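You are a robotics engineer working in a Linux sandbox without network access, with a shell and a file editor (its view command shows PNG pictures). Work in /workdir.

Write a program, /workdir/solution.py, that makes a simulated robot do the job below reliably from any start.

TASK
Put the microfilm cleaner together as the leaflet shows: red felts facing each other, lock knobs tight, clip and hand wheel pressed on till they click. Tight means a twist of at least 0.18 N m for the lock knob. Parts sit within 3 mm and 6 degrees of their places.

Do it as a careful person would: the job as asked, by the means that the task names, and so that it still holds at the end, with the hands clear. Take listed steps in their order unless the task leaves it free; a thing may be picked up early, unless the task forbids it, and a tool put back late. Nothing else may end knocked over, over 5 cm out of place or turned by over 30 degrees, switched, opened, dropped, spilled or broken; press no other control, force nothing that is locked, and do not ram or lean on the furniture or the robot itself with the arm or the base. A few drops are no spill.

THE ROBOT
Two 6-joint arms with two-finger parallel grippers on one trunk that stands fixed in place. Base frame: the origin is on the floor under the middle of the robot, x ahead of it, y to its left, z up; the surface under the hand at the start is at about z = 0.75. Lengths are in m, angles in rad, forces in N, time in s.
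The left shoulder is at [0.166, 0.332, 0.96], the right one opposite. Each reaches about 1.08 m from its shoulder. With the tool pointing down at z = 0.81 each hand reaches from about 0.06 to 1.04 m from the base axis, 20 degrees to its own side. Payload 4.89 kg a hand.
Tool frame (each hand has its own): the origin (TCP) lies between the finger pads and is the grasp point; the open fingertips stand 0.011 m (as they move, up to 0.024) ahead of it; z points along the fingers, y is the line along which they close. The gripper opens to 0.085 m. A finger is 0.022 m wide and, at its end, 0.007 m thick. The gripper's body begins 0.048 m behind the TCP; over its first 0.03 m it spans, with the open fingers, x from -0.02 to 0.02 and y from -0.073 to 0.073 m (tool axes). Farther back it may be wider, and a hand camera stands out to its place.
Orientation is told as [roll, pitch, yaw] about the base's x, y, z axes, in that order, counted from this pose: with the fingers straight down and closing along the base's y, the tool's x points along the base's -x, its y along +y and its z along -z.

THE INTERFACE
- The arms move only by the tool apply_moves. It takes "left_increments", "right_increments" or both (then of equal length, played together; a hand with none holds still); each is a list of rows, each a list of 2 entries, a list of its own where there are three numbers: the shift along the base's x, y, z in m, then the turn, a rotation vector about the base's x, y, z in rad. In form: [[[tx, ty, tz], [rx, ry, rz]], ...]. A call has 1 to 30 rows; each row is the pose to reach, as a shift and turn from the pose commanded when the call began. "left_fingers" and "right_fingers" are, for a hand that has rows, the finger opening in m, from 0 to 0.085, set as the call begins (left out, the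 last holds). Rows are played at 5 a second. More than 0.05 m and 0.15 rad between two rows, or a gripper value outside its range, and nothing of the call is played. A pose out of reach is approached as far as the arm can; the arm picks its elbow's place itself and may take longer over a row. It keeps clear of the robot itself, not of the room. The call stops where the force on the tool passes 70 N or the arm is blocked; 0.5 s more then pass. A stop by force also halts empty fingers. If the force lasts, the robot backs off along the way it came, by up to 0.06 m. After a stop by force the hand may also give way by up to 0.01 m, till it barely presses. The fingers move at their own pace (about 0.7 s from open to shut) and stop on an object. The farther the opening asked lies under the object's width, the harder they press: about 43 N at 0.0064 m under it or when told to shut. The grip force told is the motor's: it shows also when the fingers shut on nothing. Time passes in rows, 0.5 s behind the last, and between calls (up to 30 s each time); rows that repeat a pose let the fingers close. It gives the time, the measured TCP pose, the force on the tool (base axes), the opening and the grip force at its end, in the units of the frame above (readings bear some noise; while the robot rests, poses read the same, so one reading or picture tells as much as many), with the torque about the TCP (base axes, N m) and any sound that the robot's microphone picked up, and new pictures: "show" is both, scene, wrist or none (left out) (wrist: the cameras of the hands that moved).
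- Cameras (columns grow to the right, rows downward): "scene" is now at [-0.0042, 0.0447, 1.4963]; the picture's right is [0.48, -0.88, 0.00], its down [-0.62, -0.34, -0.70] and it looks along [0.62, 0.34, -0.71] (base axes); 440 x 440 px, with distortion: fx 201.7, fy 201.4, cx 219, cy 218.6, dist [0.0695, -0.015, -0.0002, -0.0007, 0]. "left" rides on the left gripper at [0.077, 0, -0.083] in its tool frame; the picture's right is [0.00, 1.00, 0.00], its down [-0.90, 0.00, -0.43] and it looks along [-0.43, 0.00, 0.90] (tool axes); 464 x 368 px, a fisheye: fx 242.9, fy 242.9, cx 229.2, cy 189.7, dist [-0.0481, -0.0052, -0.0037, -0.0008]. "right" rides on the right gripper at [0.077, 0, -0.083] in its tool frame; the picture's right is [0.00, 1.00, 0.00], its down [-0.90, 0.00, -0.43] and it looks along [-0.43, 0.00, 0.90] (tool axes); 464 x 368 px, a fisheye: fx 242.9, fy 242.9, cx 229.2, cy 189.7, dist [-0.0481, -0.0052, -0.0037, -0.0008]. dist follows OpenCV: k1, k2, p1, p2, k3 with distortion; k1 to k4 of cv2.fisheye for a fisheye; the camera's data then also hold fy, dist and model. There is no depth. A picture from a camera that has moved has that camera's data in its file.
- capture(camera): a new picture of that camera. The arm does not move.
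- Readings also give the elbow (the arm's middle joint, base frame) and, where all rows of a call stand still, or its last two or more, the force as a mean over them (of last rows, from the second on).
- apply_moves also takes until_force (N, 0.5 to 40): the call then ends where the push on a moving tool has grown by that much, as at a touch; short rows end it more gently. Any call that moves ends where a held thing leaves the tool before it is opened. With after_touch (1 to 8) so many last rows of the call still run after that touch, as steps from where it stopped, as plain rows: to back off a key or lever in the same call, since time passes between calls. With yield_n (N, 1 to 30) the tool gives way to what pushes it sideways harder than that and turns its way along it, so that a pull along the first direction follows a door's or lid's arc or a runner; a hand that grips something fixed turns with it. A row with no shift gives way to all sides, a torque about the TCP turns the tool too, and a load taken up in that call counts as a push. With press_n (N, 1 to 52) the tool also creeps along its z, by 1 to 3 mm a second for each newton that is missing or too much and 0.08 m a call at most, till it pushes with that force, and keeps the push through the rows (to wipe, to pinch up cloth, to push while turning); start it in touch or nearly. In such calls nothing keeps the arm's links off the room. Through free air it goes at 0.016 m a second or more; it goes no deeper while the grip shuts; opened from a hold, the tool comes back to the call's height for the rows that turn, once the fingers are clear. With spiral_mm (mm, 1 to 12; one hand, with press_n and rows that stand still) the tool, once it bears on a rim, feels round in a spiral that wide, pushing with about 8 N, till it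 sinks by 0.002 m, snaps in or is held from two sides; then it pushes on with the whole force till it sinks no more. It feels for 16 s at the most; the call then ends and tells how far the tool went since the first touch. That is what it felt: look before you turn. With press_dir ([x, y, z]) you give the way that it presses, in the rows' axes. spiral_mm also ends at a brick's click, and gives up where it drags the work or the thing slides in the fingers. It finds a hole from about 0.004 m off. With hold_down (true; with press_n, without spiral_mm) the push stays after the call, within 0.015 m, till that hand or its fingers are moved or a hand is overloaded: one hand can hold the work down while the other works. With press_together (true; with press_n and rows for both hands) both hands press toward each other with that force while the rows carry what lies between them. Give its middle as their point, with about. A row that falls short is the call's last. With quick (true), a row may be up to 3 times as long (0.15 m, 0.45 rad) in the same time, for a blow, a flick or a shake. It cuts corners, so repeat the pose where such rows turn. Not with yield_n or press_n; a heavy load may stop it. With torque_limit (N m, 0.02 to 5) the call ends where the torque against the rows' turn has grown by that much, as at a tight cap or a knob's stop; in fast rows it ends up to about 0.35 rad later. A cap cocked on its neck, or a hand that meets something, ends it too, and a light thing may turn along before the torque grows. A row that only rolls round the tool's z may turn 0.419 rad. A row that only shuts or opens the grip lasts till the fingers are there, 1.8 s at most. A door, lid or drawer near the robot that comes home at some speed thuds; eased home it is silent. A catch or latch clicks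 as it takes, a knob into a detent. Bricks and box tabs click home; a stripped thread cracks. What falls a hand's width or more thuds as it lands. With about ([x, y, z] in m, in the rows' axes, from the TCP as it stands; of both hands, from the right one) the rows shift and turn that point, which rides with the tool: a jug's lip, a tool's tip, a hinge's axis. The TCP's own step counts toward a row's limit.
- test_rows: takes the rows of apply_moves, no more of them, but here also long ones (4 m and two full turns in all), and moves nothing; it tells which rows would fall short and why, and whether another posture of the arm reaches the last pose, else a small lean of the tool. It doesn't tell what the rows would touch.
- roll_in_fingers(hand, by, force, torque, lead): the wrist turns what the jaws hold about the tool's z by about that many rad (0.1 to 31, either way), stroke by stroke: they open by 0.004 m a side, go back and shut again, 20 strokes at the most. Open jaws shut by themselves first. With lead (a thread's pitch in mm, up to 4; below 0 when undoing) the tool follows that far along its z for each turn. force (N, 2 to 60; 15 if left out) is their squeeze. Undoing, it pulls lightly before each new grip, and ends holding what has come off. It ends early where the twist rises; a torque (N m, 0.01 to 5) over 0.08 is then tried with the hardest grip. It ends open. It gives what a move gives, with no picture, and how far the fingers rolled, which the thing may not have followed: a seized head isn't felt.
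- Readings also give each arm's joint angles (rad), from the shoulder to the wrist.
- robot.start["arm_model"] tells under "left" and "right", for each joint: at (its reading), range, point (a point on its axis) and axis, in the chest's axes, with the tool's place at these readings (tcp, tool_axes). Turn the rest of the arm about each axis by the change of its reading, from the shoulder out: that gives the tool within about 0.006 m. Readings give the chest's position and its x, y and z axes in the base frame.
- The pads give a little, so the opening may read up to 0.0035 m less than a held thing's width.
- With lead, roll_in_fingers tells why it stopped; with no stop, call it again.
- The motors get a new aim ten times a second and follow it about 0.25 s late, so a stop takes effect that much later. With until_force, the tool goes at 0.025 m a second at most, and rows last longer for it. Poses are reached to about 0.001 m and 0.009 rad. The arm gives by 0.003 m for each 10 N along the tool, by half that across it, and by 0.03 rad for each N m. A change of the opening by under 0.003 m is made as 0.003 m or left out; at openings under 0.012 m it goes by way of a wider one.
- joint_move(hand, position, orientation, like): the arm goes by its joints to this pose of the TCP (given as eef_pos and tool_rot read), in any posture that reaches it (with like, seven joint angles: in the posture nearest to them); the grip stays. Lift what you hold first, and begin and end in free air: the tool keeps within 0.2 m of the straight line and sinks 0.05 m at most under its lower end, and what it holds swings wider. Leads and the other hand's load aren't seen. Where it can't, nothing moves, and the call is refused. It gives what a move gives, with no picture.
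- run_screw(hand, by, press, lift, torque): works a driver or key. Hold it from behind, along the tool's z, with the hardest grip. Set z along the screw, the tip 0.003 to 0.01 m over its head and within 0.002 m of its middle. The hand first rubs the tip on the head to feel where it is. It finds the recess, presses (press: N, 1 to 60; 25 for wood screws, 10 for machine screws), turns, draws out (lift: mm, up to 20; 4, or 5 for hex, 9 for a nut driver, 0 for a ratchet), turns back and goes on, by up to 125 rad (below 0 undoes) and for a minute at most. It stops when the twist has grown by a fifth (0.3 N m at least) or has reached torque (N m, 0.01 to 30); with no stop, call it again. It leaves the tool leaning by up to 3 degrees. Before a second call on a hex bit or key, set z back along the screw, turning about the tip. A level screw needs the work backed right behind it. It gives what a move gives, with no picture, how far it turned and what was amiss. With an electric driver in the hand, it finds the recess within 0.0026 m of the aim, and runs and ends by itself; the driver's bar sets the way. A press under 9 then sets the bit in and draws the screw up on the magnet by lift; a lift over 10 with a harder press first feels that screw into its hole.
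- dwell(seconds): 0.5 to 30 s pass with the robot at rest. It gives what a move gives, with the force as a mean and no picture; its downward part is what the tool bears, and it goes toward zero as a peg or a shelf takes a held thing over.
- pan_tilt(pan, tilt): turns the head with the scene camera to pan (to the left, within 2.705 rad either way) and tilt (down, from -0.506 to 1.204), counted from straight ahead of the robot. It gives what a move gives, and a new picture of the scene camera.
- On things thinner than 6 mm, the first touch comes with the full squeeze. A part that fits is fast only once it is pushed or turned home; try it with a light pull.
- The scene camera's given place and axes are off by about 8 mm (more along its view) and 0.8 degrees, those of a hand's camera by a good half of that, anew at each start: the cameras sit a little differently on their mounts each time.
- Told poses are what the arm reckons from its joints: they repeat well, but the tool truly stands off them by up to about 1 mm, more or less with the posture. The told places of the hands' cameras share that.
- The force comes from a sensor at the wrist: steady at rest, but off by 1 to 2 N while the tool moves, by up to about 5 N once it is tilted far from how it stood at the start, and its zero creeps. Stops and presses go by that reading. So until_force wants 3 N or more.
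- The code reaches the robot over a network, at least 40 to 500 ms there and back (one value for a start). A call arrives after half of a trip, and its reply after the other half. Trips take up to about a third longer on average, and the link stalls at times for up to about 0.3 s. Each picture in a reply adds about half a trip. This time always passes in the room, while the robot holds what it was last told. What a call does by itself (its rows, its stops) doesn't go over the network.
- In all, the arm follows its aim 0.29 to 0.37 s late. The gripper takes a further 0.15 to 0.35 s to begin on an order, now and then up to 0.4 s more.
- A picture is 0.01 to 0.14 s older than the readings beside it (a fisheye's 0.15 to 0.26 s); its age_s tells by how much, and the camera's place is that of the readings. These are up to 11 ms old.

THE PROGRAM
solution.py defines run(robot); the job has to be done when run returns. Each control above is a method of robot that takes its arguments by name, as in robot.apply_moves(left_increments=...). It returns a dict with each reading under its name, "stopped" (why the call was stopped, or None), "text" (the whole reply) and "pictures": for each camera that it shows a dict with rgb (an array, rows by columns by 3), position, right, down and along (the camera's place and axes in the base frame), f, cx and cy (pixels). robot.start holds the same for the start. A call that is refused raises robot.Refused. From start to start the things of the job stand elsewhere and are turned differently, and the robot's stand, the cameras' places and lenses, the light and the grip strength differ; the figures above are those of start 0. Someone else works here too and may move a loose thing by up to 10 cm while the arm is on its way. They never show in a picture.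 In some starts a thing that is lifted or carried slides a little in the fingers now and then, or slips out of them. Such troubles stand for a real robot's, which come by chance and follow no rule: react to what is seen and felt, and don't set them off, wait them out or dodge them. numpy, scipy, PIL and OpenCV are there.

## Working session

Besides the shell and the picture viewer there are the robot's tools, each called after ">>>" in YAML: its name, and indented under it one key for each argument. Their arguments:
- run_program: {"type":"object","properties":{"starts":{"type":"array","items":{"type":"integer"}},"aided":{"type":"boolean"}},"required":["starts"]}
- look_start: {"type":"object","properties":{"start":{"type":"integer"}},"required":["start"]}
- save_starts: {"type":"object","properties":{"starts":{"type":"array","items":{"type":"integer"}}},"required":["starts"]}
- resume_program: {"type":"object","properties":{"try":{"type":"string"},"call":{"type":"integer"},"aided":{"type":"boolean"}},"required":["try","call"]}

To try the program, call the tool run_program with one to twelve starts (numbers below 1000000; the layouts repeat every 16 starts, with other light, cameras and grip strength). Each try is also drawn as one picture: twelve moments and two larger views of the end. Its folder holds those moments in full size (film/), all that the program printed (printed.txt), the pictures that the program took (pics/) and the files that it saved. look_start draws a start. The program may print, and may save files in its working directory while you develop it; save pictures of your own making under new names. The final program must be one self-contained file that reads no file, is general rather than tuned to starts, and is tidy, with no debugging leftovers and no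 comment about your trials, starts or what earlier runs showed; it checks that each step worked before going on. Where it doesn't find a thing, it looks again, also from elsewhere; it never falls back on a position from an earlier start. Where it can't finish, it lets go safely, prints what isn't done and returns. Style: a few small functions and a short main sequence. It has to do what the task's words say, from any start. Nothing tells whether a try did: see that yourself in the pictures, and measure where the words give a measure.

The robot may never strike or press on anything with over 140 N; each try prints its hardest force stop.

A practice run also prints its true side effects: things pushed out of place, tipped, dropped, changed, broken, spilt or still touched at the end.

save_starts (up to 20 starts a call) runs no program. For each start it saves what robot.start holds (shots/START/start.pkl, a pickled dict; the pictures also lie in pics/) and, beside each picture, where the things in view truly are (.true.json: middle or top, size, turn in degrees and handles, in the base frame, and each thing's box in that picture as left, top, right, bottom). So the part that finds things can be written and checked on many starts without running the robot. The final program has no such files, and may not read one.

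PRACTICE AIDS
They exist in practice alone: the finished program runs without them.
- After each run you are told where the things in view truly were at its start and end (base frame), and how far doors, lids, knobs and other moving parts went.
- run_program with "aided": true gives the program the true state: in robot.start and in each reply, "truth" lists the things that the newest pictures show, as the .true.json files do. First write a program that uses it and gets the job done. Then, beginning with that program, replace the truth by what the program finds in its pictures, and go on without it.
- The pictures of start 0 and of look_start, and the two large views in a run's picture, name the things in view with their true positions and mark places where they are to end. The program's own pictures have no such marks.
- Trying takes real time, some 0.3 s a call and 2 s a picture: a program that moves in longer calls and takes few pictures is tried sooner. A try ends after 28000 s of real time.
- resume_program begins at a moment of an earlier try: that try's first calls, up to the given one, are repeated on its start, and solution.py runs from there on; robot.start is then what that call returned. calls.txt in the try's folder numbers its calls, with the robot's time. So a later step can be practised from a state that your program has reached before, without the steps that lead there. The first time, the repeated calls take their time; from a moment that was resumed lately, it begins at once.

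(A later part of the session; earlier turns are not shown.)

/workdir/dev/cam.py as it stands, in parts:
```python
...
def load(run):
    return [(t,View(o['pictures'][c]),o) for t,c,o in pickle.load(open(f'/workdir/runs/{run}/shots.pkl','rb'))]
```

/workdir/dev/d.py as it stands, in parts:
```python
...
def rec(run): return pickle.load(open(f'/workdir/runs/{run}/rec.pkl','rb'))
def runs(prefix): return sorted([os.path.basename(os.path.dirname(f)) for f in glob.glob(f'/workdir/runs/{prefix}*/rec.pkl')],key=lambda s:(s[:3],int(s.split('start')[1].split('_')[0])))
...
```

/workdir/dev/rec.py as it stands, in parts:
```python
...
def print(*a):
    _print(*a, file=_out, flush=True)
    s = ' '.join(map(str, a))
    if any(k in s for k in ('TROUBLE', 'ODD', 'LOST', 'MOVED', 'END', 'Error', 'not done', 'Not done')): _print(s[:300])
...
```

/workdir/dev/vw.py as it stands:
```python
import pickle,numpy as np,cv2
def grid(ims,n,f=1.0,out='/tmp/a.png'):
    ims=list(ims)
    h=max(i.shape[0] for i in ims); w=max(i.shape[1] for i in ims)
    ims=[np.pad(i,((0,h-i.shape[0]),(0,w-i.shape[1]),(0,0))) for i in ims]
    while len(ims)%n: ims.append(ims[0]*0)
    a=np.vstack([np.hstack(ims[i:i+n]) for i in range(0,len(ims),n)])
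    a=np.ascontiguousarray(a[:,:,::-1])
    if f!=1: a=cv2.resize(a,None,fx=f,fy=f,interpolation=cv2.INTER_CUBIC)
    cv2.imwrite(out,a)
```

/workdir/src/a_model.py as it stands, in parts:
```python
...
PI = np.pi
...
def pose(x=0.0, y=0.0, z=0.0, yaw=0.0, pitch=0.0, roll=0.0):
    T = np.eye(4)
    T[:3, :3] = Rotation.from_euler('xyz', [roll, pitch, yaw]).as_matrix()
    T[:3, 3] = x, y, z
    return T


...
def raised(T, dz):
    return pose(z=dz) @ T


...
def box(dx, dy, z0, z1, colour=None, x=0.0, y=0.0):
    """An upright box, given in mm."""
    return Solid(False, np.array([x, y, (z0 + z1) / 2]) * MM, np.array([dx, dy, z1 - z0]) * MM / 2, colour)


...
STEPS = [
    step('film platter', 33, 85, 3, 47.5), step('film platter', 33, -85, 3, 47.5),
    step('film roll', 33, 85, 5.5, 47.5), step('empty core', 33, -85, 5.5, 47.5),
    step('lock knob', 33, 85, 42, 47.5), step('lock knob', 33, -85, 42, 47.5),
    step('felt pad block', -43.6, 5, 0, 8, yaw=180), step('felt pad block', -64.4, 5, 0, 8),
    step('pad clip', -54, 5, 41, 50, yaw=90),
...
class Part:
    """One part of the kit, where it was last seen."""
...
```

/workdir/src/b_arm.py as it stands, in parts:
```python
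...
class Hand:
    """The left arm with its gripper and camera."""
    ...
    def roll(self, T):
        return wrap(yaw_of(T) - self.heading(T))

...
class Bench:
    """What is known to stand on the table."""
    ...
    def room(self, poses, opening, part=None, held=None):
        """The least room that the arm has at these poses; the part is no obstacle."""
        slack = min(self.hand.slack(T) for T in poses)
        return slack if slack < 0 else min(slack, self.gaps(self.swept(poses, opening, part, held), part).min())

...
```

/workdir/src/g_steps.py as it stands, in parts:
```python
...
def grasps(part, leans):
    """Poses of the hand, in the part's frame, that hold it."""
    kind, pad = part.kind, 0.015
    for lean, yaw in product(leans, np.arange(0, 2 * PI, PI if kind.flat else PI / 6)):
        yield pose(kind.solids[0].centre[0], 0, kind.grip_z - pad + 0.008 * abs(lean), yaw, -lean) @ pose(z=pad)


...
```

```bash
cd /workdir && cat dev/truth.py dev/rec.py dev/d.py dev/fake.py
```

```text
def observe(bench, view):
    seen = []
    for t in bench.hand.robot.truth:
        if t['name'] not in KINDS: continue
        p = _tpart(t)
        if any(np.linalg.norm(p.middle() - q.middle()) < 0.01 for q in bench.fitted): continue
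        if t['tilt'] > 8 or t['foot_top_z'][0] > 0.753:
            if tuple(t['centre']) not in ODDS: print('   ODD POSE', t['name'], t['centre'], t['tilt'], t['foot_top_z']); ODD.append(t['centre'])
            ODDS.add(tuple(t['centre'])); continue
        seen.append(p)
    keep = []
    for q in bench.loose:
        same = [p for p in seen if p.name == q.name and apart(p.T, q.T) < 0.02]
        if same: continue
        if not view.blocked(q.middle()[None])[0] and np.linalg.norm(view.project(q.middle()) - [230, 150]) < 130:
            print('   gone', q.name, np.round(q.middle(), 3), '->', [np.round(p.middle(), 3) for p in seen if p.name == q.name]); continue
        keep.append(q)
    bench.loose = keep + seen
    return seen
ODD = []; ODDS = set()
def MOVED(bench, part):
    for t in bench.hand.robot.truth:
        if t['name'] in KINDS and t['name'] != part.name and not any(np.linalg.norm(q.middle() - t['centre']) < 0.01 for q in bench.loose + bench.fitted) and tuple(t['centre']) not in ODDS:
            print('   OTHER MOVED', t['name'], t['centre'])
    return not any(t['name'] == part.name and np.linalg.norm(part.middle() - t['centre']) < 0.007 for t in bench.hand.robot.truth)


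# ---------------------------------------------------------------- DEV recorder
import pickle as _pickle, time as _time, traceback as _tb
REC = []
TAG = ['']
class Recorder:
    def __init__(s, robot):
        s._r = robot; s.start = robot.start; s.Refused = robot.Refused; s.last = robot.start; s.truth = robot.start.get('truth', [])
    def __getattr__(s, name):
        f = getattr(s._r, name)
        def call(**kw):
            o = f(**kw)
            if name == 'capture':
                s.truth = o.get('truth', [])
                REC.append(dict(tag=TAG[0], pic=o['pictures'][kw['camera']], cam=kw['camera'], truth=s.truth,
                                state={k: v for k, v in s.last.items() if k.startswith('left') or k == 'clock'}))
            elif name != 'test_rows':
                s.last = o
                if o.get('heard'): print('   [heard]', o['clock'], o['heard'])
            return o
        return call
EXTRA = {'log': []}
_out = open('log.txt', 'w')
_print = print
def print(*a):
    _print(*a, file=_out, flush=True)
    s = ' '.join(map(str, a))
    if any(k in s for k in ('TROUBLE', 'ODD', 'LOST', 'MOVED', 'END', 'Error', 'not done', 'Not done')): _print(s[:300])
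def _tpart(t):
    p = Part(t['name'], np.eye(4)); c = t['centre']
    p.T = pose(c[0], c[1], c[2] - p.height / 2 if t['foot_top_z'][0] > 0.7505 else 0.75, np.radians(t['yaw'] + (90 if t['name'].startswith('felt') else 0))); return p
def LOG(tag, part, T, match):
    r = REC[-1]; H = pose(*r['state']['left_eef_pos'], *r['state']['left_tool_rot'][::-1])
    r.update(name=part.name, prior=part.T.copy(), fit=T.copy(), match=match)
    mid = apply(T, [0, 0, part.height / 2]); ts = [t for t in r['truth'] if t['name'] == part.name]
    D = inverse(H) @ T @ inverse(part.T) @ H
    s = f"   {tag:7s} m {match:.2f} fit-prior {np.round(H[:3,:3].T @ (mid - part.middle()) / MM, 1)} pitch {np.degrees(np.arcsin(D[0,2])):.1f} w {r['state']['left_opening']}"
    if ts:
        t = min(ts, key=lambda t: np.linalg.norm(mid - t['centre']))
        s += f" | true-prior {np.round(H[:3,:3].T @ (t['centre'] - part.middle()) / MM, 1)} tilt {t['tilt']} dyaw {np.degrees(wrap(yaw_of(_tpart(t).T) - yaw_of(T))) if part.kind.symmetry else 0:.1f}"
        if tag == 'LOST': s += str(t)
    print(s)
_run = run
def run(robot):
    r = Recorder(robot); t0 = _time.process_time()
    try:
        _run(r)
    except Exception:
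        print(_tb.format_exc()[-1500:]); _print(_tb.format_exc()[-300:])
    print('END clock', r.last['clock'], 'cpu', round(_time.process_time() - t0, 1))
    _pickle.dump(dict(rec=REC, start={k: v for k, v in robot.start.items() if k != 'text'}, extra=globals().get('EXTRA')), open('rec.pkl', 'wb'))
import sys,pickle,glob,time,os
sys.path.insert(0,'/workdir/dev')
import numpy as np, cv2
from vw import grid
np.set_printoptions(precision=2,suppress=True,linewidth=170)
def src(*names):
    g={}
    fs=sorted(glob.glob('/workdir/src/*.py'))
    exec(compile(''.join(open(f).read() for f in fs),'sol','exec'),g); return g
globals().update({k:v for k,v in src().items() if not k.startswith('__')})
def rec(run): return pickle.load(open(f'/workdir/runs/{run}/rec.pkl','rb'))
def runs(prefix): return sorted([os.path.basename(os.path.dirname(f)) for f in glob.glob(f'/workdir/runs/{prefix}*/rec.pkl')],key=lambda s:(s[:3],int(s.split('start')[1].split('_')[0])))
def hand_of(pic):
    A=np.array([pic['right'],pic['down'],pic['along']]).T; u,_,v=np.linalg.svd(A); A=u@v
    a=np.radians(25.3); L=np.array([[0,1,0],[np.cos(a),0,np.sin(a)],[np.sin(a),0,-np.cos(a)]]).T
    T=np.eye(4); T[:3,:3]=A@L.T; T[:3,3]=pic['position']-T[:3,:3]@CAMERA; return T
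def state_pose(st):
    r,p,y=st['left_tool_rot']; return pose(*st['left_eef_pos'],y,p,r)
def view(r,mount=np.zeros(6)): return View(r['pic'],mount,state_pose(r['state']),r['state']['left_opening'])
def tpart(t):
    k=KINDS[t['name']]; p=Part(t['name'],np.eye(4)); c=t['centre']
    p.T=pose(c[0],c[1],c[2]-p.height/2 if t['foot_top_z'][0]>0.7505 else 0.75,np.radians(t['yaw']+(90 if t['name'].startswith('felt') else 0))); return p
def overlay(v,part,f=3,half=60,marks=None):
    c=v.project(part.middle()); M=np.array([[f,0,f*(half-c[0])],[0,f,f*(half-c[1])]])
    im=cv2.warpAffine(u8(v.rgb),M,(2*half*f,2*half*f),flags=cv2.INTER_CUBIC)
    P,_=edge_points(v,part.kind,part.T)
    for q in v.project(apply(part.T,P)): cv2.circle(im,tuple(np.round((M@[*q,1])*16).astype(int)),14,(0,255,0),-1,cv2.LINE_AA,4)
    return im
def u8(a): return np.clip(a,0,255).astype(np.uint8)
"""kinematic dry run of the planner on all 16 layouts"""
from d import *
import json
def layout(s):
    T={}
    for run in runs('010')+runs('011'):
        if int(run.split('start')[1])%16==s:
            for r in rec(run)['rec'][:14]:
                for t in r['truth']: T[(t['name'],tuple(t['centre']))]=t
            break
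    else:
        for c in ('scene','left','right'):
            for t in json.load(open(f'shots/{s}/pics/000_{c}.true.json'))['things']: T[(t['name'],tuple(t['centre']))]=t
    return list(T.values())
class R: pass
for s in (map(int,sys.argv[1:]) if sys.argv[1:] else range(16)):
    st=pickle.load(open(f'shots/{s}/start.pkl','rb')); r=R(); r.start=st
    hand=Hand(r); b=Bench(hand); L=layout(s)
    c=([t['centre'] for t in L if t['name']=='cleaner deck']+[[0.61,0.4]])[0]
    b.deck=pose(c[0],c[1],0.78)
    b.furniture=[(b.deck,[box(1000,3000,-30,1000,x=835)]),(b.deck@pose(0.105,0,-0.03,pitch=PI/6),[box(300,465,0,310,x=150)])]
    b.loose=[tpart(t) for t in L if t['name'] in KINDS]
    log=[]
    def follow(c,opening=None,step=0):
        log.append((len(c),max(T[2,3] for T in c))); hand.aim=c[-1]
        if opening is not None: hand.reply['left_opening']=opening
    hand.follow=follow; hand.reply=dict(st); out=[]; t0=time.time()
    for job in STEPS:
        p=min([p for p in b.loose if p.name==job.kind],key=lambda p:apart(p.T,b.deck@job.seat)); w=p.kind.width
        try:
            ch=plan(b,p,seats(b,job)); f=''
            if ch is None:
                places=[pose(*q,yaw_of(p.T)+turn) for q in free_spots(b,p)[:2] for turn in (0,-1,1)]
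                ch=plan(b,p,places,(0.15,-0.15,0.3,-0.3,0.45,-0.45)); f='F%.2f'%tilt_of(ch[0])
                b.travel(b.above(p.T@ch[0],w+.018,p),w+.018); hand.reply['left_opening']=w; hand.aim=b.above(p.T@ch[0],w,p,ch[0])
                b.travel(b.above(ch[1]@ch[0],w,p,ch[0]),None,p,ch[0]); p.T=ch[1]; hand.aim=b.above(hand.aim,w,p)
                ch=plan(b,p,seats(b,job))
            g,seat=ch
            b.travel(b.above(p.T@g,w+.018,p),w+.018); hand.reply['left_opening']=w; hand.aim=b.above(p.T@g,w,p,g)
            b.travel(b.above(raised(seat@g,job.entry-job.seat[2,3]),w,p,g),None,p,g)
            out.append(f"{job.kind.split()[-1][:4]}{f}:{log[-1][0]}/{(log[-1][1]-p.kind.grip_z-0.75)*1e3:.0f}")
            p.T=seat; hand.aim=b.above(seat@g,w,p)
        except Exception as e: out.append(job.kind+' FAIL '+str(e)); p.T=b.deck@job.seat
        b.loose.remove(p); b.fitted.append(p)
    print(s,' '.join(out),round(time.time()-t0,1))
```

View /workdir/start0/pics/000_scene.png

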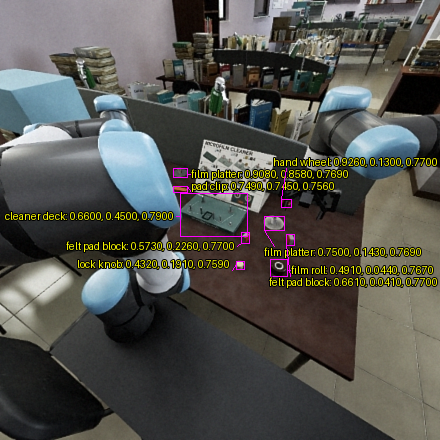

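```bash
cd /workdir && cat dev/vw.py && python3 dev/fake.py 2>&1 | tail -20; python3 - <<'E'
import json
for s in range(16):
    for c in ('scene',):
        for t in json.load(open(f'/workdir/shots/{s}/pics/000_{c}.true.json'))['things']:
            if 'leaf' in t['name'] or 'deck' in t['name']: print(s,t['name'],t['centre'],t.get('size'),t['yaw'],t['tilt'])
E
```

```text
import pickle,numpy as np,cv2
def grid(ims,n,f=1.0,out='/tmp/a.png'):
    ims=list(ims)
    h=max(i.shape[0] for i in ims); w=max(i.shape[1] for i in ims)
    ims=[np.pad(i,((0,h-i.shape[0]),(0,w-i.shape[1]),(0,0))) for i in ims]
    while len(ims)%n: ims.append(ims[0]*0)
    a=np.vstack([np.hstack(ims[i:i+n]) for i in range(0,len(ims),n)])
    a=np.ascontiguousarray(a[:,:,::-1])
    if f!=1: a=cv2.resize(a,None,fx=f,fy=f,interpolation=cv2.INTER_CUBIC)
    cv2.imwrite(out,a)
0 platF0.30:21/90 plat:13/90 roll:27/98 core:22/90 lock knob FAIL there is no clear way for the hand knob:17/90 bloc:13/98 bloc:22/98 clip:17/106 roll:11/82 roll:24/98 wheeF0.30:16/66 5.2
1 plat:17/90 plat:16/90 roll:24/130 core:19/90 knob:17/90 knob:21/90 bloc:17/98 bloc:18/98 clip:19/106 roll:21/82 roll:34/98 whee:12/66 5.1
2 plat:12/90 plat:19/130 roll:25/90 core:27/90 knob:12/90 knob:9/90 bloc:14/98 bloc:21/98 clip:17/98 rollF0.30:16/82 roll:26/98 whee:13/66 5.3
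3 plat:14/90 plat:13/90 roll:15/98 core:17/98 lock knob FAIL 'NoneType' object is not subscriptable knob:20/106 felt pad block FAIL 'NoneType' object is not subscriptable bloc:24/98 clip:27/98 roll:19/82 roll:24/98 whee:14/66 3.4
4 plat:13/90 plat:16/90 roll:17/90 core:26/90 knob:16/114 knobF0.30:14/90 bloc:20/98 bloc:23/98 clip:21/98 roll:12/82 rollF0.45:21/106 whee:18/66 6.0
5 plat:13/152 plat:10/90 roll:25/90 coreF0.30:22/90 knob:19/98 knob:28/106 bloc:21/98 felt pad block FAIL cannot unpack non-iterable NoneType object clip:20/98 roll:9/82 roll:43/82 whee:23/66 6.7
6 plat:20/90 plat:13/90 roll:19/98 coreF0.45:24/90 knob:10/90 knobF0.15:15/90 blocF0.15:22/106 bloc:22/98 clip:19/98 roll:21/82 roll:18/106 whee:23/66 5.0
7 plat:20/90 plat:34/122 roll:26/98 empty core FAIL 'NoneType' object is not subscriptable knob:14/90 knobF0.30:13/90 bloc:22/98 bloc:26/98 clip:15/98 roll:14/82 roll:26/106 whee:16/66 5.7
8 plat:9/90 plat:13/90 roll:23/98 coreF0.15:22/90 knob:19/90 knobF0.45:13/90 felt pad block FAIL cannot unpack non-iterable NoneType object bloc:21/98 clip:21/98 roll:16/82 guide roller FAIL 'NoneType' object is not subscriptable wheeF0.30:21/66 4.7
9 plat:13/90 plat:21/114 roll:19/98 core:28/90 knob:17/90 knob:9/90 bloc:18/98 felt pad block FAIL cannot unpack non-iterable NoneType object clip:25/106 roll:16/82 roll:18/106 whee:12/66 3.8
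10 plat:12/91 plat:14/90 roll:28/90 core:25/90 knob:16/114 knob:25/90 bloc:19/111 bloc:24/98 clip:26/98 roll:11/82 roll:24/98 whee:20/66 3.6
11 plat:11/91 plat:13/90 roll:24/90 core:21/98 knob:25/202 knob:18/90 bloc:21/98 bloc:23/106 clip:23/98 roll:19/82 roll:16/98 whee:23/74 4.8
12 plat:12/90 plat:13/90 roll:25/106 core:23/90 knob:20/90 knob:21/90 bloc:17/98 bloc:22/98 clip:26/106 roll:8/82 rollF0.45:22/106 wheeF0.15:19/66 5.0
13 plat:11/90 plat:11/90 roll:23/98 coreF0.30:19/90 knob:20/90 knob:17/90 bloc:16/98 blocF0.45:19/98 clip:17/98 roll:16/82 roll:23/98 wheeF0.15:23/66 5.3
14 plat:27/98 plat:13/128 rollF0.15:22/90 core:26/90 knob:11/90 knob:13/90 felt pad block FAIL cannot unpack non-iterable NoneType object bloc:23/98 clip:25/98 roll:13/82 roll:22/98 whee:18/66 3.8
15 plat:13/108 plat:26/98 roll:29/90 core:23/90 knob:12/90 knob:13/90 bloc:18/98 bloc:21/98 clip:28/98 roll:12/82 roll:25/98 whee:17/66 4.3
0 cleaner deck [0.66, 0.45, 0.79] [0.32, 0.18, 0.08] -90.0 0
1 cleaner deck [0.61, 0.3, 0.79] [0.32, 0.18, 0.08] -90.0 0
1 leaflet [0.816, 0.293, 0.883] [0.42, 0.193, 0.265] -89.0 0
2 cleaner deck [0.61, 0.4, 0.79] [0.32, 0.18, 0.08] -90.0 0
3 cleaner deck [0.61, 0.4, 0.79] [0.32, 0.18, 0.08] -90.0 0
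3 leaflet [0.829, 0.4, 0.883] [0.42, 0.193, 0.265] -90.0 0
4 cleaner deck [0.66, 0.35, 0.79] [0.32, 0.18, 0.08] -90.0 0
6 cleaner deck [0.61, 0.3, 0.79] [0.32, 0.18, 0.08] -90.0 0
6 leaflet [0.829, 0.3, 0.883] [0.42, 0.193, 0.265] -90.0 0
7 cleaner deck [0.61, 0.3, 0.79] [0.32, 0.18, 0.08] -90.0 0
7 leaflet [0.819, 0.282, 0.883] [0.42, 0.193, 0.265] -90.0 0
8 cleaner deck [0.66, 0.35, 0.79] [0.32, 0.18, 0.08] -90.0 0
9 cleaner deck [0.61, 0.4, 0.79] [0.32, 0.18, 0.08] -90.0 0
9 leaflet [0.822, 0.379, 0.883] [0.42, 0.193, 0.265] -92.0 0
10 cleaner deck [0.61, 0.4, 0.79] [0.32, 0.18, 0.08] -90.0 0
11 cleaner deck [0.61, 0.4, 0.79] [0.32, 0.18, 0.08] -90.0 0
11 leaflet [0.829, 0.4, 0.883] [0.42, 0.193, 0.265] -90.0 0
12 cleaner deck [0.61, 0.4, 0.79] [0.32, 0.18, 0.08] -90.0 0
13 cleaner deck [0.66, 0.35, 0.79] [0.32, 0.18, 0.08] -90.0 0
14 cleaner deck [0.66, 0.35, 0.79] [0.32, 0.18, 0.08] -90.0 0
```

```bash
cd /workdir && cat > /tmp/l.py <<'E'
from d import *
for run in runs('010'):
    R=rec(run); L=[t for r in R['rec'] for t in r['truth'] if t['name']=='leaflet']; D=[t for r in R['rec'] for t in r['truth'] if 'deck' in t['name']]
    print(run, D[0]['centre'], D[0]['yaw'], (np.round((np.array(L[0]['centre'])-D[0]['centre'])*1e3), L[0]['yaw'],L[0]['size']) if L else None)
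R=rec('010_start19')
print([r['tag'] for r in R['rec']], R['rec'][0]['truth'][0])
grid([r['pic']['rgb'] for r in R['rec']][:12],3,1.0)
E
cd dev && python3 /tmp/l.py 2>&1 || PYTHONPATH=$PYTHONPATH:/workdir/dev python3 /tmp/l.py
```

```text
Traceback (most recent call last):
  File "/tmp/l.py", line 1, in <module>
    from d import *
ModuleNotFoundError: No module named 'd'
010_start16 [0.66, 0.45, 0.79] -90.0 (array([219.,   0.,  93.]), -90.0, [0.42, 0.193, 0.265])
010_start17 [0.61, 0.3, 0.79] -90.0 (array([206.,  -7.,  93.]), -89.0, [0.42, 0.193, 0.265])
010_start18 [0.61, 0.4, 0.79] -90.0 (array([219.,   0.,  93.]), -90.0, [0.42, 0.193, 0.265])
010_start19 [0.61, 0.4, 0.79] -90.0 (array([219.,   0.,  93.]), -90.0, [0.42, 0.193, 0.265])
010_start20 [0.66, 0.35, 0.79] -90.0 (array([210.,   6.,  93.]), -88.0, [0.42, 0.193, 0.265])
010_start21 [0.66, 0.4, 0.79] -90.0 (array([219.,   0.,  93.]), -90.0, [0.42, 0.193, 0.265])
010_start22 [0.61, 0.3, 0.79] -90.0 (array([219.,   0.,  93.]), -90.0, [0.42, 0.193, 0.265])
010_start23 [0.61, 0.3, 0.79] -90.0 (array([209., -18.,  93.]), -90.0, [0.42, 0.193, 0.265])
010_start24 [0.66, 0.35, 0.79] -90.0 (array([219.,   0.,  93.]), -90.0, [0.42, 0.193, 0.265])
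010_start25 [0.61, 0.4, 0.79] -90.0 (array([212., -20.,  93.]), -92.0, [0.42, 0.193, 0.265])
010_start26 [0.61, 0.4, 0.79] -90.0 (array([219.,   0.,  93.]), -90.0, [0.42, 0.193, 0.265])
010_start27 [0.61, 0.4, 0.79] -90.0 (array([219.,   0.,  93.]), -90.0, [0.42, 0.193, 0.265])
['over', 'cal', 'cal', 'cal', 'cal', 'cal', 'cal', 'survey', 'survey', 'survey', 'survey', 'survey'] {'name': 'film platter', 'centre': [0.677, 0.724, 0.769], 'size': [0.1, 0.1, 0.039], 'yaw': -120.0, 'tilt': 0, 'foot_top_z': [0.75, 0.789]}
```

View /tmp/a.png

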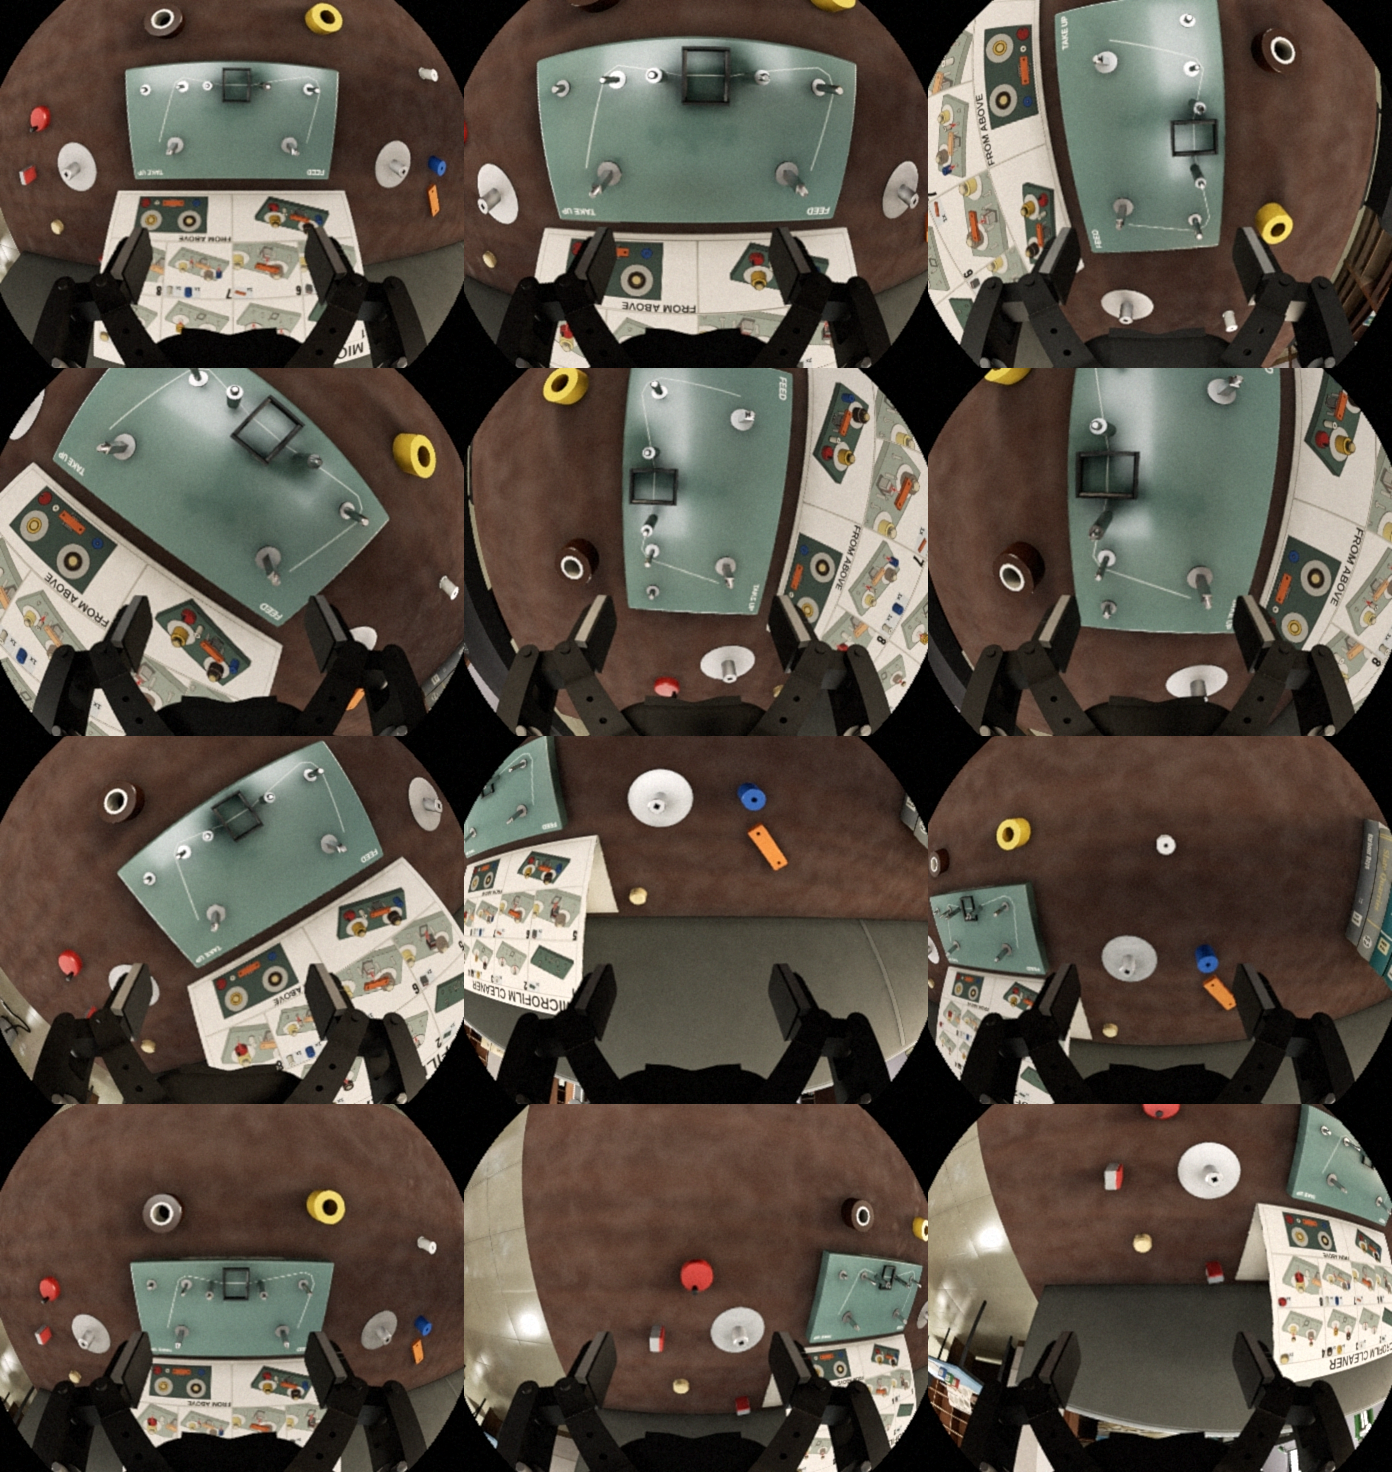

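```bash
cd /workdir && cat > dev/p1.py <<'E'
from d import *
st=pickle.load(open(f'shots/5/start.pkl','rb'))
class R: pass
r=R(); r.start=st
hand=Hand(r); b=Bench(hand); b.deck=pose(0.66,0.4,0.78)
b.furniture=[(b.deck,[box(1000,3000,-30,1000,x=835)]),(b.deck@pose(0.122,0,-0.03,pitch=PI/6),[box(300,420,0,306,x=150)])]
for job in STEPS:
    p=Part(job.kind,b.deck@job.seat)
    out=[]
    for g in grasps(p,(0,)):
        T=p.T@g
        out.append((round(hand.roll(T),2),round(b.room([raised(T,dz) for dz in (0,.02,.06)],p.kind.width+0.004,p)*1e3,1)))
    print(job.kind,out)
    b.fitted.append(p)
E
python3 dev/p1.py
```

```text
film platter [(np.float64(-0.31), np.float64(9.0)), (np.float64(0.21), np.float64(9.0)), (np.float64(0.73), np.float64(9.0)), (np.float64(1.26), np.float64(9.0)), (np.float64(1.78), np.float64(9.0)), (np.float64(2.3), np.float64(9.0)), (np.float64(2.83), np.float64(-27.1)), (np.float64(-2.93), np.float64(-132.4)), (np.float64(-2.41), np.float64(9.0)), (np.float64(-1.89), np.float64(9.0)), (np.float64(-1.36), np.float64(9.0)), (np.float64(-0.84), np.float64(9.0))]
film platter [(np.float64(-0.05), np.float64(9.0)), (np.float64(0.48), np.float64(9.0)), (np.float64(1.0), np.float64(9.0)), (np.float64(1.52), np.float64(9.0)), (np.float64(2.05), np.float64(9.0)), (np.float64(2.57), np.float64(9.0)), (np.float64(3.1), np.float64(-295.6)), (np.float64(-2.66), np.float64(9.0)), (np.float64(-2.14), np.float64(9.0)), (np.float64(-1.62), np.float64(9.0)), (np.float64(-1.09), np.float64(9.0)), (np.float64(-0.57), np.float64(9.0))]
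film roll [(np.float64(-0.31), np.float64(15.8)), (np.float64(0.21), np.float64(15.8)), (np.float64(0.73), np.float64(15.8)), (np.float64(1.26), np.float64(15.8)), (np.float64(1.78), np.float64(15.8)), (np.float64(2.3), np.float64(15.8)), (np.float64(2.83), np.float64(-27.1)), (np.float64(-2.93), np.float64(-132.4)), (np.float64(-2.41), np.float64(15.8)), (np.float64(-1.89), np.float64(15.8)), (np.float64(-1.36), np.float64(15.8)), (np.float64(-0.84), np.float64(15.8))]
empty core [(np.float64(-0.05), np.float64(14.4)), (np.float64(0.48), np.float64(14.4)), (np.float64(1.0), np.float64(14.4)), (np.float64(1.52), np.float64(14.4)), (np.float64(2.05), np.float64(14.4)), (np.float64(2.57), np.float64(14.4)), (np.float64(3.1), np.float64(-295.6)), (np.float64(-2.66), np.float64(14.4)), (np.float64(-2.14), np.float64(14.4)), (np.float64(-1.62), np.float64(14.4)), (np.float64(-1.09), np.float64(14.4)), (np.float64(-0.57), np.float64(14.4))]
lock knob [(np.float64(-0.31), np.float64(6.4)), (np.float64(0.21), np.float64(6.4)), (np.float64(0.73), np.float64(6.4)), (np.float64(1.26), np.float64(6.4)), (np.float64(1.78), np.float64(6.4)), (np.float64(2.3), np.float64(6.4)), (np.float64(2.83), np.float64(-27.1)), (np.float64(-2.93), np.float64(-132.4)), (np.float64(-2.41), np.float64(6.4)), (np.float64(-1.89), np.float64(6.4)), (np.float64(-1.36), np.float64(6.4)), (np.float64(-0.84), np.float64(6.4))]
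lock knob [(np.float64(-0.05), np.float64(5.9)), (np.float64(0.48), np.float64(5.9)), (np.float64(1.0), np.float64(5.9)), (np.float64(1.52), np.float64(5.9)), (np.float64(2.05), np.float64(5.9)), (np.float64(2.57), np.float64(5.9)), (np.float64(3.1), np.float64(-295.6)), (np.float64(-2.66), np.float64(5.9)), (np.float64(-2.14), np.float64(5.9)), (np.float64(-1.62), np.float64(5.9)), (np.float64(-1.09), np.float64(5.9)), (np.float64(-0.57), np.float64(5.9))]
felt pad block [(np.float64(2.93), np.float64(-126.4)), (np.float64(-0.22), np.float64(3.9))]
felt pad block [(np.float64(-0.23), np.float64(3.9)), (np.float64(2.92), np.float64(-115.8))]
pad clip [(np.float64(1.35), np.float64(3.0)), (np.float64(-1.79), np.float64(3.0))]
dust roller [(np.float64(-0.41), np.float64(12.6)), (np.float64(0.12), np.float64(15.2)), (np.float64(0.64), np.float64(15.2)), (np.float64(1.16), np.float64(15.2)), (np.float64(1.69), np.float64(15.2)), (np.float64(2.21), np.float64(15.2)), (np.float64(2.73), np.float64(12.6)), (np.float64(-3.03), np.float64(-225.9)), (np.float64(-2.5), np.float64(15.2)), (np.float64(-1.98), np.float64(15.2)), (np.float64(-1.46), np.float64(15.2)), (np.float64(-0.93), np.float64(15.2))]
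guide roller [(np.float64(-0.08), np.float64(0.5)), (np.float64(0.44), np.float64(0.9)), (np.float64(0.97), np.float64(6.6)), (np.float64(1.49), np.float64(10.7)), (np.float64(2.01), np.float64(6.6)), (np.float64(2.54), np.float64(0.9)), (np.float64(3.06), np.float64(-260.4)), (np.float64(-2.7), np.float64(0.9)), (np.float64(-2.18), np.float64(6.6)), (np.float64(-1.65), np.float64(10.7)), (np.float64(-1.13), np.float64(6.6)), (np.float64(-0.6), np.float64(0.9))]
hand wheel [(np.float64(-1.55), np.float64(9.4)), (np.float64(-1.03), np.float64(9.4)), (np.float64(-0.5), np.float64(9.4)), (np.float64(0.02), np.float64(2.8)), (np.float64(0.55), np.float64(9.4)), (np.float64(1.07), np.float64(9.4)), (np.float64(1.59), np.float64(9.4)), (np.float64(2.12), np.float64(9.4)), (np.float64(2.64), np.float64(9.4)), (np.float64(-3.12), np.float64(-319.7)), (np.float64(-2.6), np.float64(9.4)), (np.float64(-2.07), np.float64(9.4))]
```

```bash
cd /workdir && python3 - <<'E'
import pickle
st=pickle.load(open('shots/5/start.pkl','rb'))
for k,v in st['arm_model']['left'].items(): print(k,v)
print(st.keys())
E
ls runs; cat runs/011_start32/log.txt | head -120
```

```text
at [-0.81943, -0.42446, 0.0, 2.01097, 1.58616, 1.57097, -0.81943]
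range [[-2.96706, 2.96706], [-1.65806, 1.95477], [0.0, 0.0], [0.03491, 2.86234], [-1.15192, 4.76475], [-2.96706, 2.96706], [-3.05433, 3.05433]]
point [[0.06, 0.42, 0.0], [0.1609, 0.3258, 0.0], [0.1609, 0.3258, 0.0], [-0.0544, 0.2873, 0.3873], [0.2132, 0.5737, 0.3811], [0.306, 0.487, 0.3811], [0.3742, 0.5601, 0.2811]]
axis [[0.0, 0.0, -1.0], [-0.7308, 0.6826, 0.0], [0.0, 0.0, 0.0], [-0.7308, 0.6826, 0.0], [0.7308, -0.6826, 0.0], [0.6826, 0.7308, -0.0003], [0.0003, 0.0001, 1.0]]
slides [False, False, False, False, False, False, False]
tcp [0.3742, 0.5601, 0.139]
tool_axes [[-1.0, -0.0001, 0.0003], [-0.0001, 1.0, -0.0001], [-0.0003, -0.0001, -1.0]]
dict_keys(['stopped', 'text', 'clock', 'left_eef_pos', 'left_tool_rot', 'left_force', 'left_ft_torque', 'left_opening', 'left_grip_force', 'left_joint angles', 'left_elbow', 'right_eef_pos', 'right_tool_rot', 'right_force', 'right_ft_torque', 'right_opening', 'right_grip_force', 'right_joint angles', 'right_elbow', 'chest position', 'chest axes', 'head pan, tilt', 'pictures', 'arm_model'])
002_start1
003_start3
004_start3
005_start3
006_start3
007_start3
008_start3
009_start3
010_start16
010_start17
010_start18
010_start19
010_start20
010_start21
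010_start22
010_start23
010_start24
010_start25
010_start26
010_start27
011_start32
011_start35
011_start40
calibrated [-0.6  0.2 -5.2 -2.2 -2.4  8.3] [0.6598 0.4499 0.7801] -0.0005 0.56
film platter 50.0
   high    m 0.68 fit-prior [0. 0. 0.] pitch 0.0 w 0.0852 | true-prior [-0.7  0.1 -0.7] tilt 0 dyaw 1.1
   ferry
   pre     m 0.74 fit-prior [ 0.1  0.1 -0.3] pitch -0.0 w 0.0429 | true-prior [-0.6  0.1 -0.7] tilt 0 dyaw 1.0
   at      m 0.70 fit-prior [0. 0. 0.] pitch -0.0 w 0.0429 | true-prior [-0.7  0.  -0.7] tilt 0 dyaw 0.7
   shut    m 0.71 fit-prior [ 0.6  0.3 -0.5] pitch 0.5 w 0.0249 | true-prior [-1.1  0.   0.4] tilt 0 dyaw 0.8
   lifted  m 0.67 fit-prior [-0.1  0.  -0.7] pitch -0.7 w 0.0249 | true-prior [-1.  -0.7 -0.6] tilt 0 dyaw 0.8
   ferry   m 0.70 fit-prior [ 0.6  0.2 -0.6] pitch 0.1 w 0.0249 | true-prior [-0.7 -0.2 -0.1] tilt 0 dyaw 1.3
film platter 76.3
   high    m 0.68 fit-prior [0. 0. 0.] pitch 0.0 w 0.0852 | true-prior [-0.8  0.1 -0.7] tilt 0 dyaw -7.3
   pre     m 0.81 fit-prior [-1.2  0.2  1.3] pitch -0.0 w 0.0435 | true-prior [-0.8  0.  -0.7] tilt 0 dyaw -1.6
   at      m 0.73 fit-prior [0. 0. 0.] pitch 0.0 w 0.0435 | true-prior [ 0.2 -0.1 -1.9] tilt 0 dyaw -2.4
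   shut    m 0.71 fit-prior [-0.1  0.2 -0.3] pitch 0.6 w 0.0249 | true-prior [ 0.5 -0.2 -1.2] tilt 0 dyaw -2.4
   lifted  m 0.70 fit-prior [-0.2 -0.2 -1. ] pitch 0.8 w 0.0249 | true-prior [-0.3  0.2 -2.1] tilt 0 dyaw -2.4
   above   m 0.81 fit-prior [ 0.1  0.2 -0.8] pitch -0.4 w 0.0249 | true-prior [ 0.3  0.2 -1.9] tilt 0 dyaw -1.9
   near    m 0.78 fit-prior [-0.   0.4 -0.7] pitch -0.5 w 0.0249 | true-prior [ 0.1  0.3 -1.3] tilt 0 dyaw -1.9
   down 1.3 off [-0.  -0.2] [-0.3, 0.4, 1.3]
   seated  m 0.74 fit-prior [ 0.   0.2 -0.6] pitch -0.5 w 0.0249 | true-prior [ 0.3  0.1 -0.9] tilt 0 dyaw -1.9
   done    m 0.72 fit-prior [-0.1 -0.1  0.9] pitch 0.0 w 0.06 | true-prior [ 0.2 -0.  -0.6] tilt 0 dyaw -5.0
film platter 110.2
   high    m 0.71 fit-prior [0. 0. 0.] pitch 0.0 w 0.0852 | true-prior [ 0.6 -0.4 -0.9] tilt 0 dyaw -0.1
   pre     m 0.84 fit-prior [ 0.  -0.2  0.9] pitch -0.0 w 0.0432 | true-prior [ 0.7 -0.2 -0.9] tilt 0 dyaw 0.3
   at      m 0.74 fit-prior [0. 0. 0.] pitch 0.0 w 0.0432 | true-prior [ 0.7 -0.2 -2.1] tilt 0 dyaw 1.5
   shut    m 0.69 fit-prior [ 0.3  0.3 -0.2] pitch 0.3 w 0.0249 | true-prior [-0.   0.4 -1.2] tilt 0 dyaw 1.5
   lifted  m 0.71 fit-prior [ 0.1  0.2 -0.2] pitch 0.3 w 0.0249 | true-prior [ 0.2  0.6 -1.8] tilt 0 dyaw 1.5
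   above   m 0.83 fit-prior [ 0.1 -0.  -1.5] pitch -0.2 w 0.0249 | true-prior [ 0.3  0.4 -2.2] tilt 0 dyaw 0.8
   near    m 0.83 fit-prior [ 0.5  0.3 -1.7] pitch 0.0 w 0.0249 | true-prior [ 0.3  0.6 -2.3] tilt 0 dyaw 0.9
   down 1.8 off [ 0.4 -0.3] [-0.1, 0.4, 1.0]
   seated  m 0.76 fit-prior [-0.2  0.4 -0.7] pitch -0.3 w 0.0249 | true-prior [ 0.1  0.5 -1.4] tilt 0 dyaw 0.8
   done    m 0.77 fit-prior [ 0.  -0.2  1.1] pitch -0.0 w 0.06 | true-prior [ 0.3 -0.  -0.6] tilt 0 dyaw 0.8
film roll 142.4
   high    m 0.85 fit-prior [0. 0. 0.] pitch -0.0 w 0.0849 | true-prior [ 0.3  0.4 -0.5] tilt 0 dyaw 0.0
   pre     m 0.01 fit-prior [-2.6 -0.9 -0. ] pitch -0.0 w 0.0747 | true-prior [-46.2  35.5  -0.6] tilt 0 dyaw 0.0
   TROUBLE film roll it is no longer where it was seen
   gone film roll
film roll 151.4
   high    m 0.88 fit-prior [0. 0. 0.] pitch 0.0 w 0.0849 | true-prior [-0.4  0.3 -0.5] tilt 0 dyaw 0.0
   pre     m 0.94 fit-prior [ 0.2  0.3 -0. ] pitch -0.0 w 0.0747 | true-prior [-0.5  0.2 -0.5] tilt 0 dyaw 0.0
   at      m 0.91 fit-prior [0. 0. 0.] pitch -0.0 w 0.0747 | true-prior [-0.3  0.1 -1.2] tilt 0 dyaw 0.0
   shut    m 0.92 fit-prior [ 0.3 -0.  -0.5] pitch -0.6 w 0.0567 | true-prior [ 0.4  0.6 -0.4] tilt 0 dyaw 0.0
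   TROUBLE film roll the arm was stopped on its way (stopped in row 3 (left hand): the held thing left the tool; the commanded pose is now the measured one)
film roll 168.0
   high    m 0.87 fit-prior [0. 0. 0.] pitch 0.0 w 0.0852 | true-prior [ 0.3  0.2 -0.5] tilt 0 dyaw 0.0
   pre     m 0.95 fit-prior [-0.1 -0.4  0. ] pitch -0.0 w 0.0753 | true-prior [ 0.3  0.1 -0.5] tilt 0 dyaw 0.0
   at      m 0.92 fit-prior [0. 0. 0.] pitch 0.0 w 0.0753 | true-prior [ 0.5  0.3 -0.7] tilt 0 dyaw 0.0
   shut    m 0.97 fit-prior [ 0.   0.2 -0.3] pitch -0.4 w 0.0567 | true-prior [ 0.4 -0.1 -0. ] tilt 0 dyaw 0.0
   lifted  m 0.99 fit-prior [-0.   0.3 -0.6] pitch -0.6 w 0.0567 | true-prior [-0.4  0.1 -0.2] tilt 0 dyaw 0.0
   above   m 0.97 fit-prior [-0.5  0.3 -0.4] pitch -0.9 w 0.0564 | true-prior [-0.8  0.3 -1.1] tilt 0 dyaw 0.0
   near    m 0.94 fit-prior [-0.4  0.3 -0.7] pitch -0.8 w 0.0564 | true-prior [-0.9  0.1 -0.3] tilt 0 dyaw 0.0
   down 0.9 off [0.2 0.6] [0.5, 1.7, 1.6]
   seated  m 0.90 fit-prior [-0.4 -0.2 -0.7] pitch -0.9 w 0.0564 | true-prior [-1.   0.1 -0. ] tilt 0 dyaw 0.0
   done    m 0.95 fit-prior [-0.3  0.5 -0.2] pitch -0.0 w 0.0603 | true-prior [-0.6  0.6 -0.1] tilt 0 dyaw 0.0
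empty core 197.9
   high    m 0.92 fit-prior [0. 0. 0.] pitch 0.0 w 0.0852 | true-prior [-0.4 -0.  -0.5] tilt 0 dyaw 0.0
   pre     m 0.98 fit-prior [ 0.2 -0.1 -0.1] pitch -0.0 w 0.0684 | true-prior [-0.4  0.2 -0.5] tilt 0 dyaw 0.0
   at      m 0.96 fit-prior [0. 0. 0.] pitch -0.0 w 0.0684 | true-prior [-0.3  0.2 -1.1] tilt 0 dyaw 0.0
   shut    m 0.94 fit-prior [-0.2  0.   0.3] pitch -0.7 w 0.0501 | true-prior [ 0.1 -0.3 -0.4] tilt 0 dyaw 0.0
   lifted  m 0.93 fit-prior [-0.3  0.5  0.2] pitch -0.5 w 0.0501 | true-prior [ 0.   0.7 -1.3] tilt 0 dyaw 0.0
   above   m 0.96 fit-prior [ 0.3  0.7 -0.3] pitch -0.9 w 0.0501 | true-prior [ 0.3  0.1 -0.4] tilt 0 dyaw 0.0
   near    m 0.91 fit-prior [-0.2  0.1  0. ] pitch -0.9 w 0.0501 | true-prior [-0.2 -0.1 -0.9] tilt 0 dyaw 0.0
   down 1.4 off [ 0.5 -0.9] [-0.2, 0.0, 1.3]
   seated  m 0.86 fit-prior [ 0.5  0.4 -1.4] pitch -0.6 w 0.0501 | true-prior [-0.3  0.1 -0.5] tilt 0 dyaw 0.0
   done    m 0.94 fit-prior [ 0.6 -0.4 -0.3] pitch 0.0 w 0.0615 | true-prior [ 0.2 -0.9 -0.1] tilt 0 dyaw 0.0
lock knob 229.4
   TROUBLE lock knob there is no room to look at it
lock knob 231.4
   TROUBLE lock knob there is no room to look at it
lock knob 233.4
   TROUBLE lock knob there is no room to look at it
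lock knob 235.4
   TROUBLE lock knob there is no room to look at it
lock knob 237.2
   TROUBLE lock knob there is no room to look at it
lock knob 239.2
   high    m 0.47 fit-prior [0. 0. 0.] pitch -0.0 w 0.0852 | true-prior [ 0.3 -0.  -0.2] tilt 0 dyaw 0.0
   pre     m 0.60 fit-prior [-0.5  0.3  0.5] pitch -0.0 w 0.0492 | true-prior [ 0.3 -0.  -0.2] tilt 0 dyaw 0.0
   at      m 0.52 fit-prior [0. 0. 0.] pitch -0.0 w 0.0492 | true-prior [ 0.2 -0.2  0.3] tilt 0 dyaw 0.0
   shut    m 0.61 fit-prior [-0.8 -0.4  0.6] pitch 2.2 w 0.0297 | true-prior [0.1 0.  0.1] tilt 0 dyaw 0.0
   lifted  m 0.54 fit-prior [-3.1  0.2  3.9] pitch 5.5 w 0.0297 | true-prior [ 0.5  0.1 -0.4] tilt 0 dyaw 0.0
   above   m 0.71 fit-prior [-2.8  0.1  3.8] pitch 7.2 w 0.0297 | true-prior [ 0.7 -0.3  0.4] tilt 0 dyaw 0.0
   near    m 0.68 fit-prior [-3.2  0.1  4.2] pitch 7.2 w 0.0297 | true-prior [ 0.5 -0.5  0.7] tilt 0 dyaw 0.0
   down -0.7 off [-0.  0.] [0.4, 0.3, 1.0]
   seated  m 0.69 fit-prior [-3.7  0.3  4.8] pitch 7.5 w 0.0297 | true-prior [0.6 0.2 0. ] tilt 0 dyaw 0.0
   stroke 5.31 False 3.8 [-0.7, 0.8, 0.9] [-0.09, -0.03, 0.02] 2.2
   stroke 10.72 False 3.1 [-1.1, 1.3, 0.8] [-0.34, -0.21, 0.02] 17.7
   stroke 16.12 False 2.2 [-0.5, 0.4, 0.3] [-0.06, -0.1, 0.04] 16.8
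   stroke 21.53 False 1.1 [-1.0, 1.3, 0.7] [-0.15, -0.11, 0.03] 17.9
   stroke 26.94 False 0.3 [0.4, 0.9, 0.9] [-0.12, 0.03, 0.03] 18.0
   stroke 32.34 False -0.4 [-1.4, 0.5, 0.3] [-0.07, -0.17, -0.02] 2.0
   stroke 32.58 True -0.4 [-0.5, 0.1, 1.8] [-0.04, -0.04, -0.06] 17.5
   twist True -0.05 [-0.02, -0.15, -0.2]
   done    m 0.46 fit-prior [0.5 0.3 0.3] pitch 0.0 w 0.06 | true-prior [-0.7  0.2 -0.1] tilt 0 dyaw 0.0
felt pad block 350.3
   high    m 0.98 fit-prior [0. 0. 0.] pitch -0.0 w 0.0852 | true-prior [ 0.3 -0.3 -0.7] tilt 0 dyaw -0.3
   pre     m 0.96 fit-prior [-0.3  0.4  0. ] pitch -0.0 w 0.048 | true-prior [-0.2 -0.3 -0.7] tilt 0 dyaw 0.1
   at      m 0.92 fit-prior [0. 0. 0.] pitch -0.0 w 0.048 | true-prior [-0.2 -0.5 -0.5] tilt 0 dyaw -0.2
   shut    m 0.92 fit-prior [0.1 0.  0.5] pitch -1.9 w 0.03 | true-prior [0.5 0.6 0.3] tilt 0 dyaw -0.0
   lifted  m 0.98 fit-prior [ 0.5  0.3 -0. ] pitch -1.8 w 0.03 | true-prior [ 0.3 -0.3 -0.1] tilt 0 dyaw -0.0
   above   m 0.92 fit-prior [ 0.2 -0.  -0.7] pitch -1.5 w 0.03 | true-prior [-0.4 -0.4  0.2] tilt 0 dyaw 0.2
   near    m 0.83 fit-prior [-0.8  0.2  0.5] pitch -1.2 w 0.03 | true-prior [-0.2 -0.   0.4] tilt 0 dyaw 0.2
   down -0.4 off [0.2 0.3] [0.3, 1.2, 1.9]
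   seated  m 0.94 fit-prior [-0.6  0.1  0.5] pitch -1.2 w 0.03 | true-prior [-0.5 -0.2  0.8] tilt 0 dyaw 0.1
   done    m 0.78 fit-prior [ 0.   0.1 -0.1] pitch 0.0 w 0.0597 | true-prior [-0.2  0.1 -0.6] tilt 0 dyaw 1.5
felt pad block 380.0
   high    m 0.80 fit-prior [0. 0. 0.] pitch -0.0 w 0.0852 | true-prior [ 0.  -1.1 -0.3] tilt 0 dyaw -0.3
   pre     m 0.91 fit-prior [-0.5  0.3  0.5] pitch -0.0 w 0.0483 | true-prior [-0.7  0.8 -0.4] tilt 0 dyaw -0.1
   at      m 0.80 fit-prior [0. 0. 0.] pitch 0.0 w 0.0483 | true-prior [-0.7  0.6 -0.5] tilt 0 dyaw -0.2
   shut    m 0.82 fit-prior [-0.1  0.1  0. ] pitch 1.2 w 0.03 | true-prior [-0.7  0.4  0.3] tilt 0 dyaw -0.3
   lifted  m 0.89 fit-prior [-0.3  0.1  0.1] pitch 0.9 w 0.03 | true-prior [-0.7  0.4  0.3] tilt 0 dyaw -0.3
   above   m 0.76 fit-prior [-1.5  0.   0.6] pitch -0.8 w 0.03 | true-prior [-0.1  0.2 -0.6] tilt 1 dyaw 0.2
   near    m 0.88 fit-prior [ 0.4  0.2 -1.2] pitch 2.3 w 0.03 | true-prior [-0.4  0.3 -0.3] tilt 1 dyaw 0.0
   down -0.0 off [-0.1 -0.2] [-0.8, 0.5, 2.1]
   seated  m 0.82 fit-prior [-0.3  0.2 -0.1] pitch 2.2 w 0.03 | true-prior [-0.3  0.2  0.4] tilt 0 dyaw -0.0
   done    m 0.88 fit-prior [-1.1  0.1  0.2] pitch 0.0 w 0.0597 | true-prior [-0.4  0.1 -0.6] tilt 0 dyaw -0.4
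pad clip 414.0
   high    m 0.98 fit-prior [0. 0. 0.] pitch -0.0 w 0.0852 | true-prior [-0.1 -0.5 -0.4] tilt 0 dyaw -0.4
   pre     m 0.88 fit-prior [-0.1 -0.3  0.5] pitch 0.0 w 0.0465 | true-prior [-0.5 -0.1 -0.4] tilt 0 dyaw -0.3
   at      m 0.95 fit-prior [0. 0. 0.] pitch -0.0 w 0.0465 | true-prior [-0.5  0.  -0.7] tilt 0 dyaw -0.4
   shut    m 1.00 fit-prior [-0.   0.3  0.6] pitch -0.8 w 0.0279 | true-prior [-0.5  0.3 -0.8] tilt 0 dyaw -0.3
```

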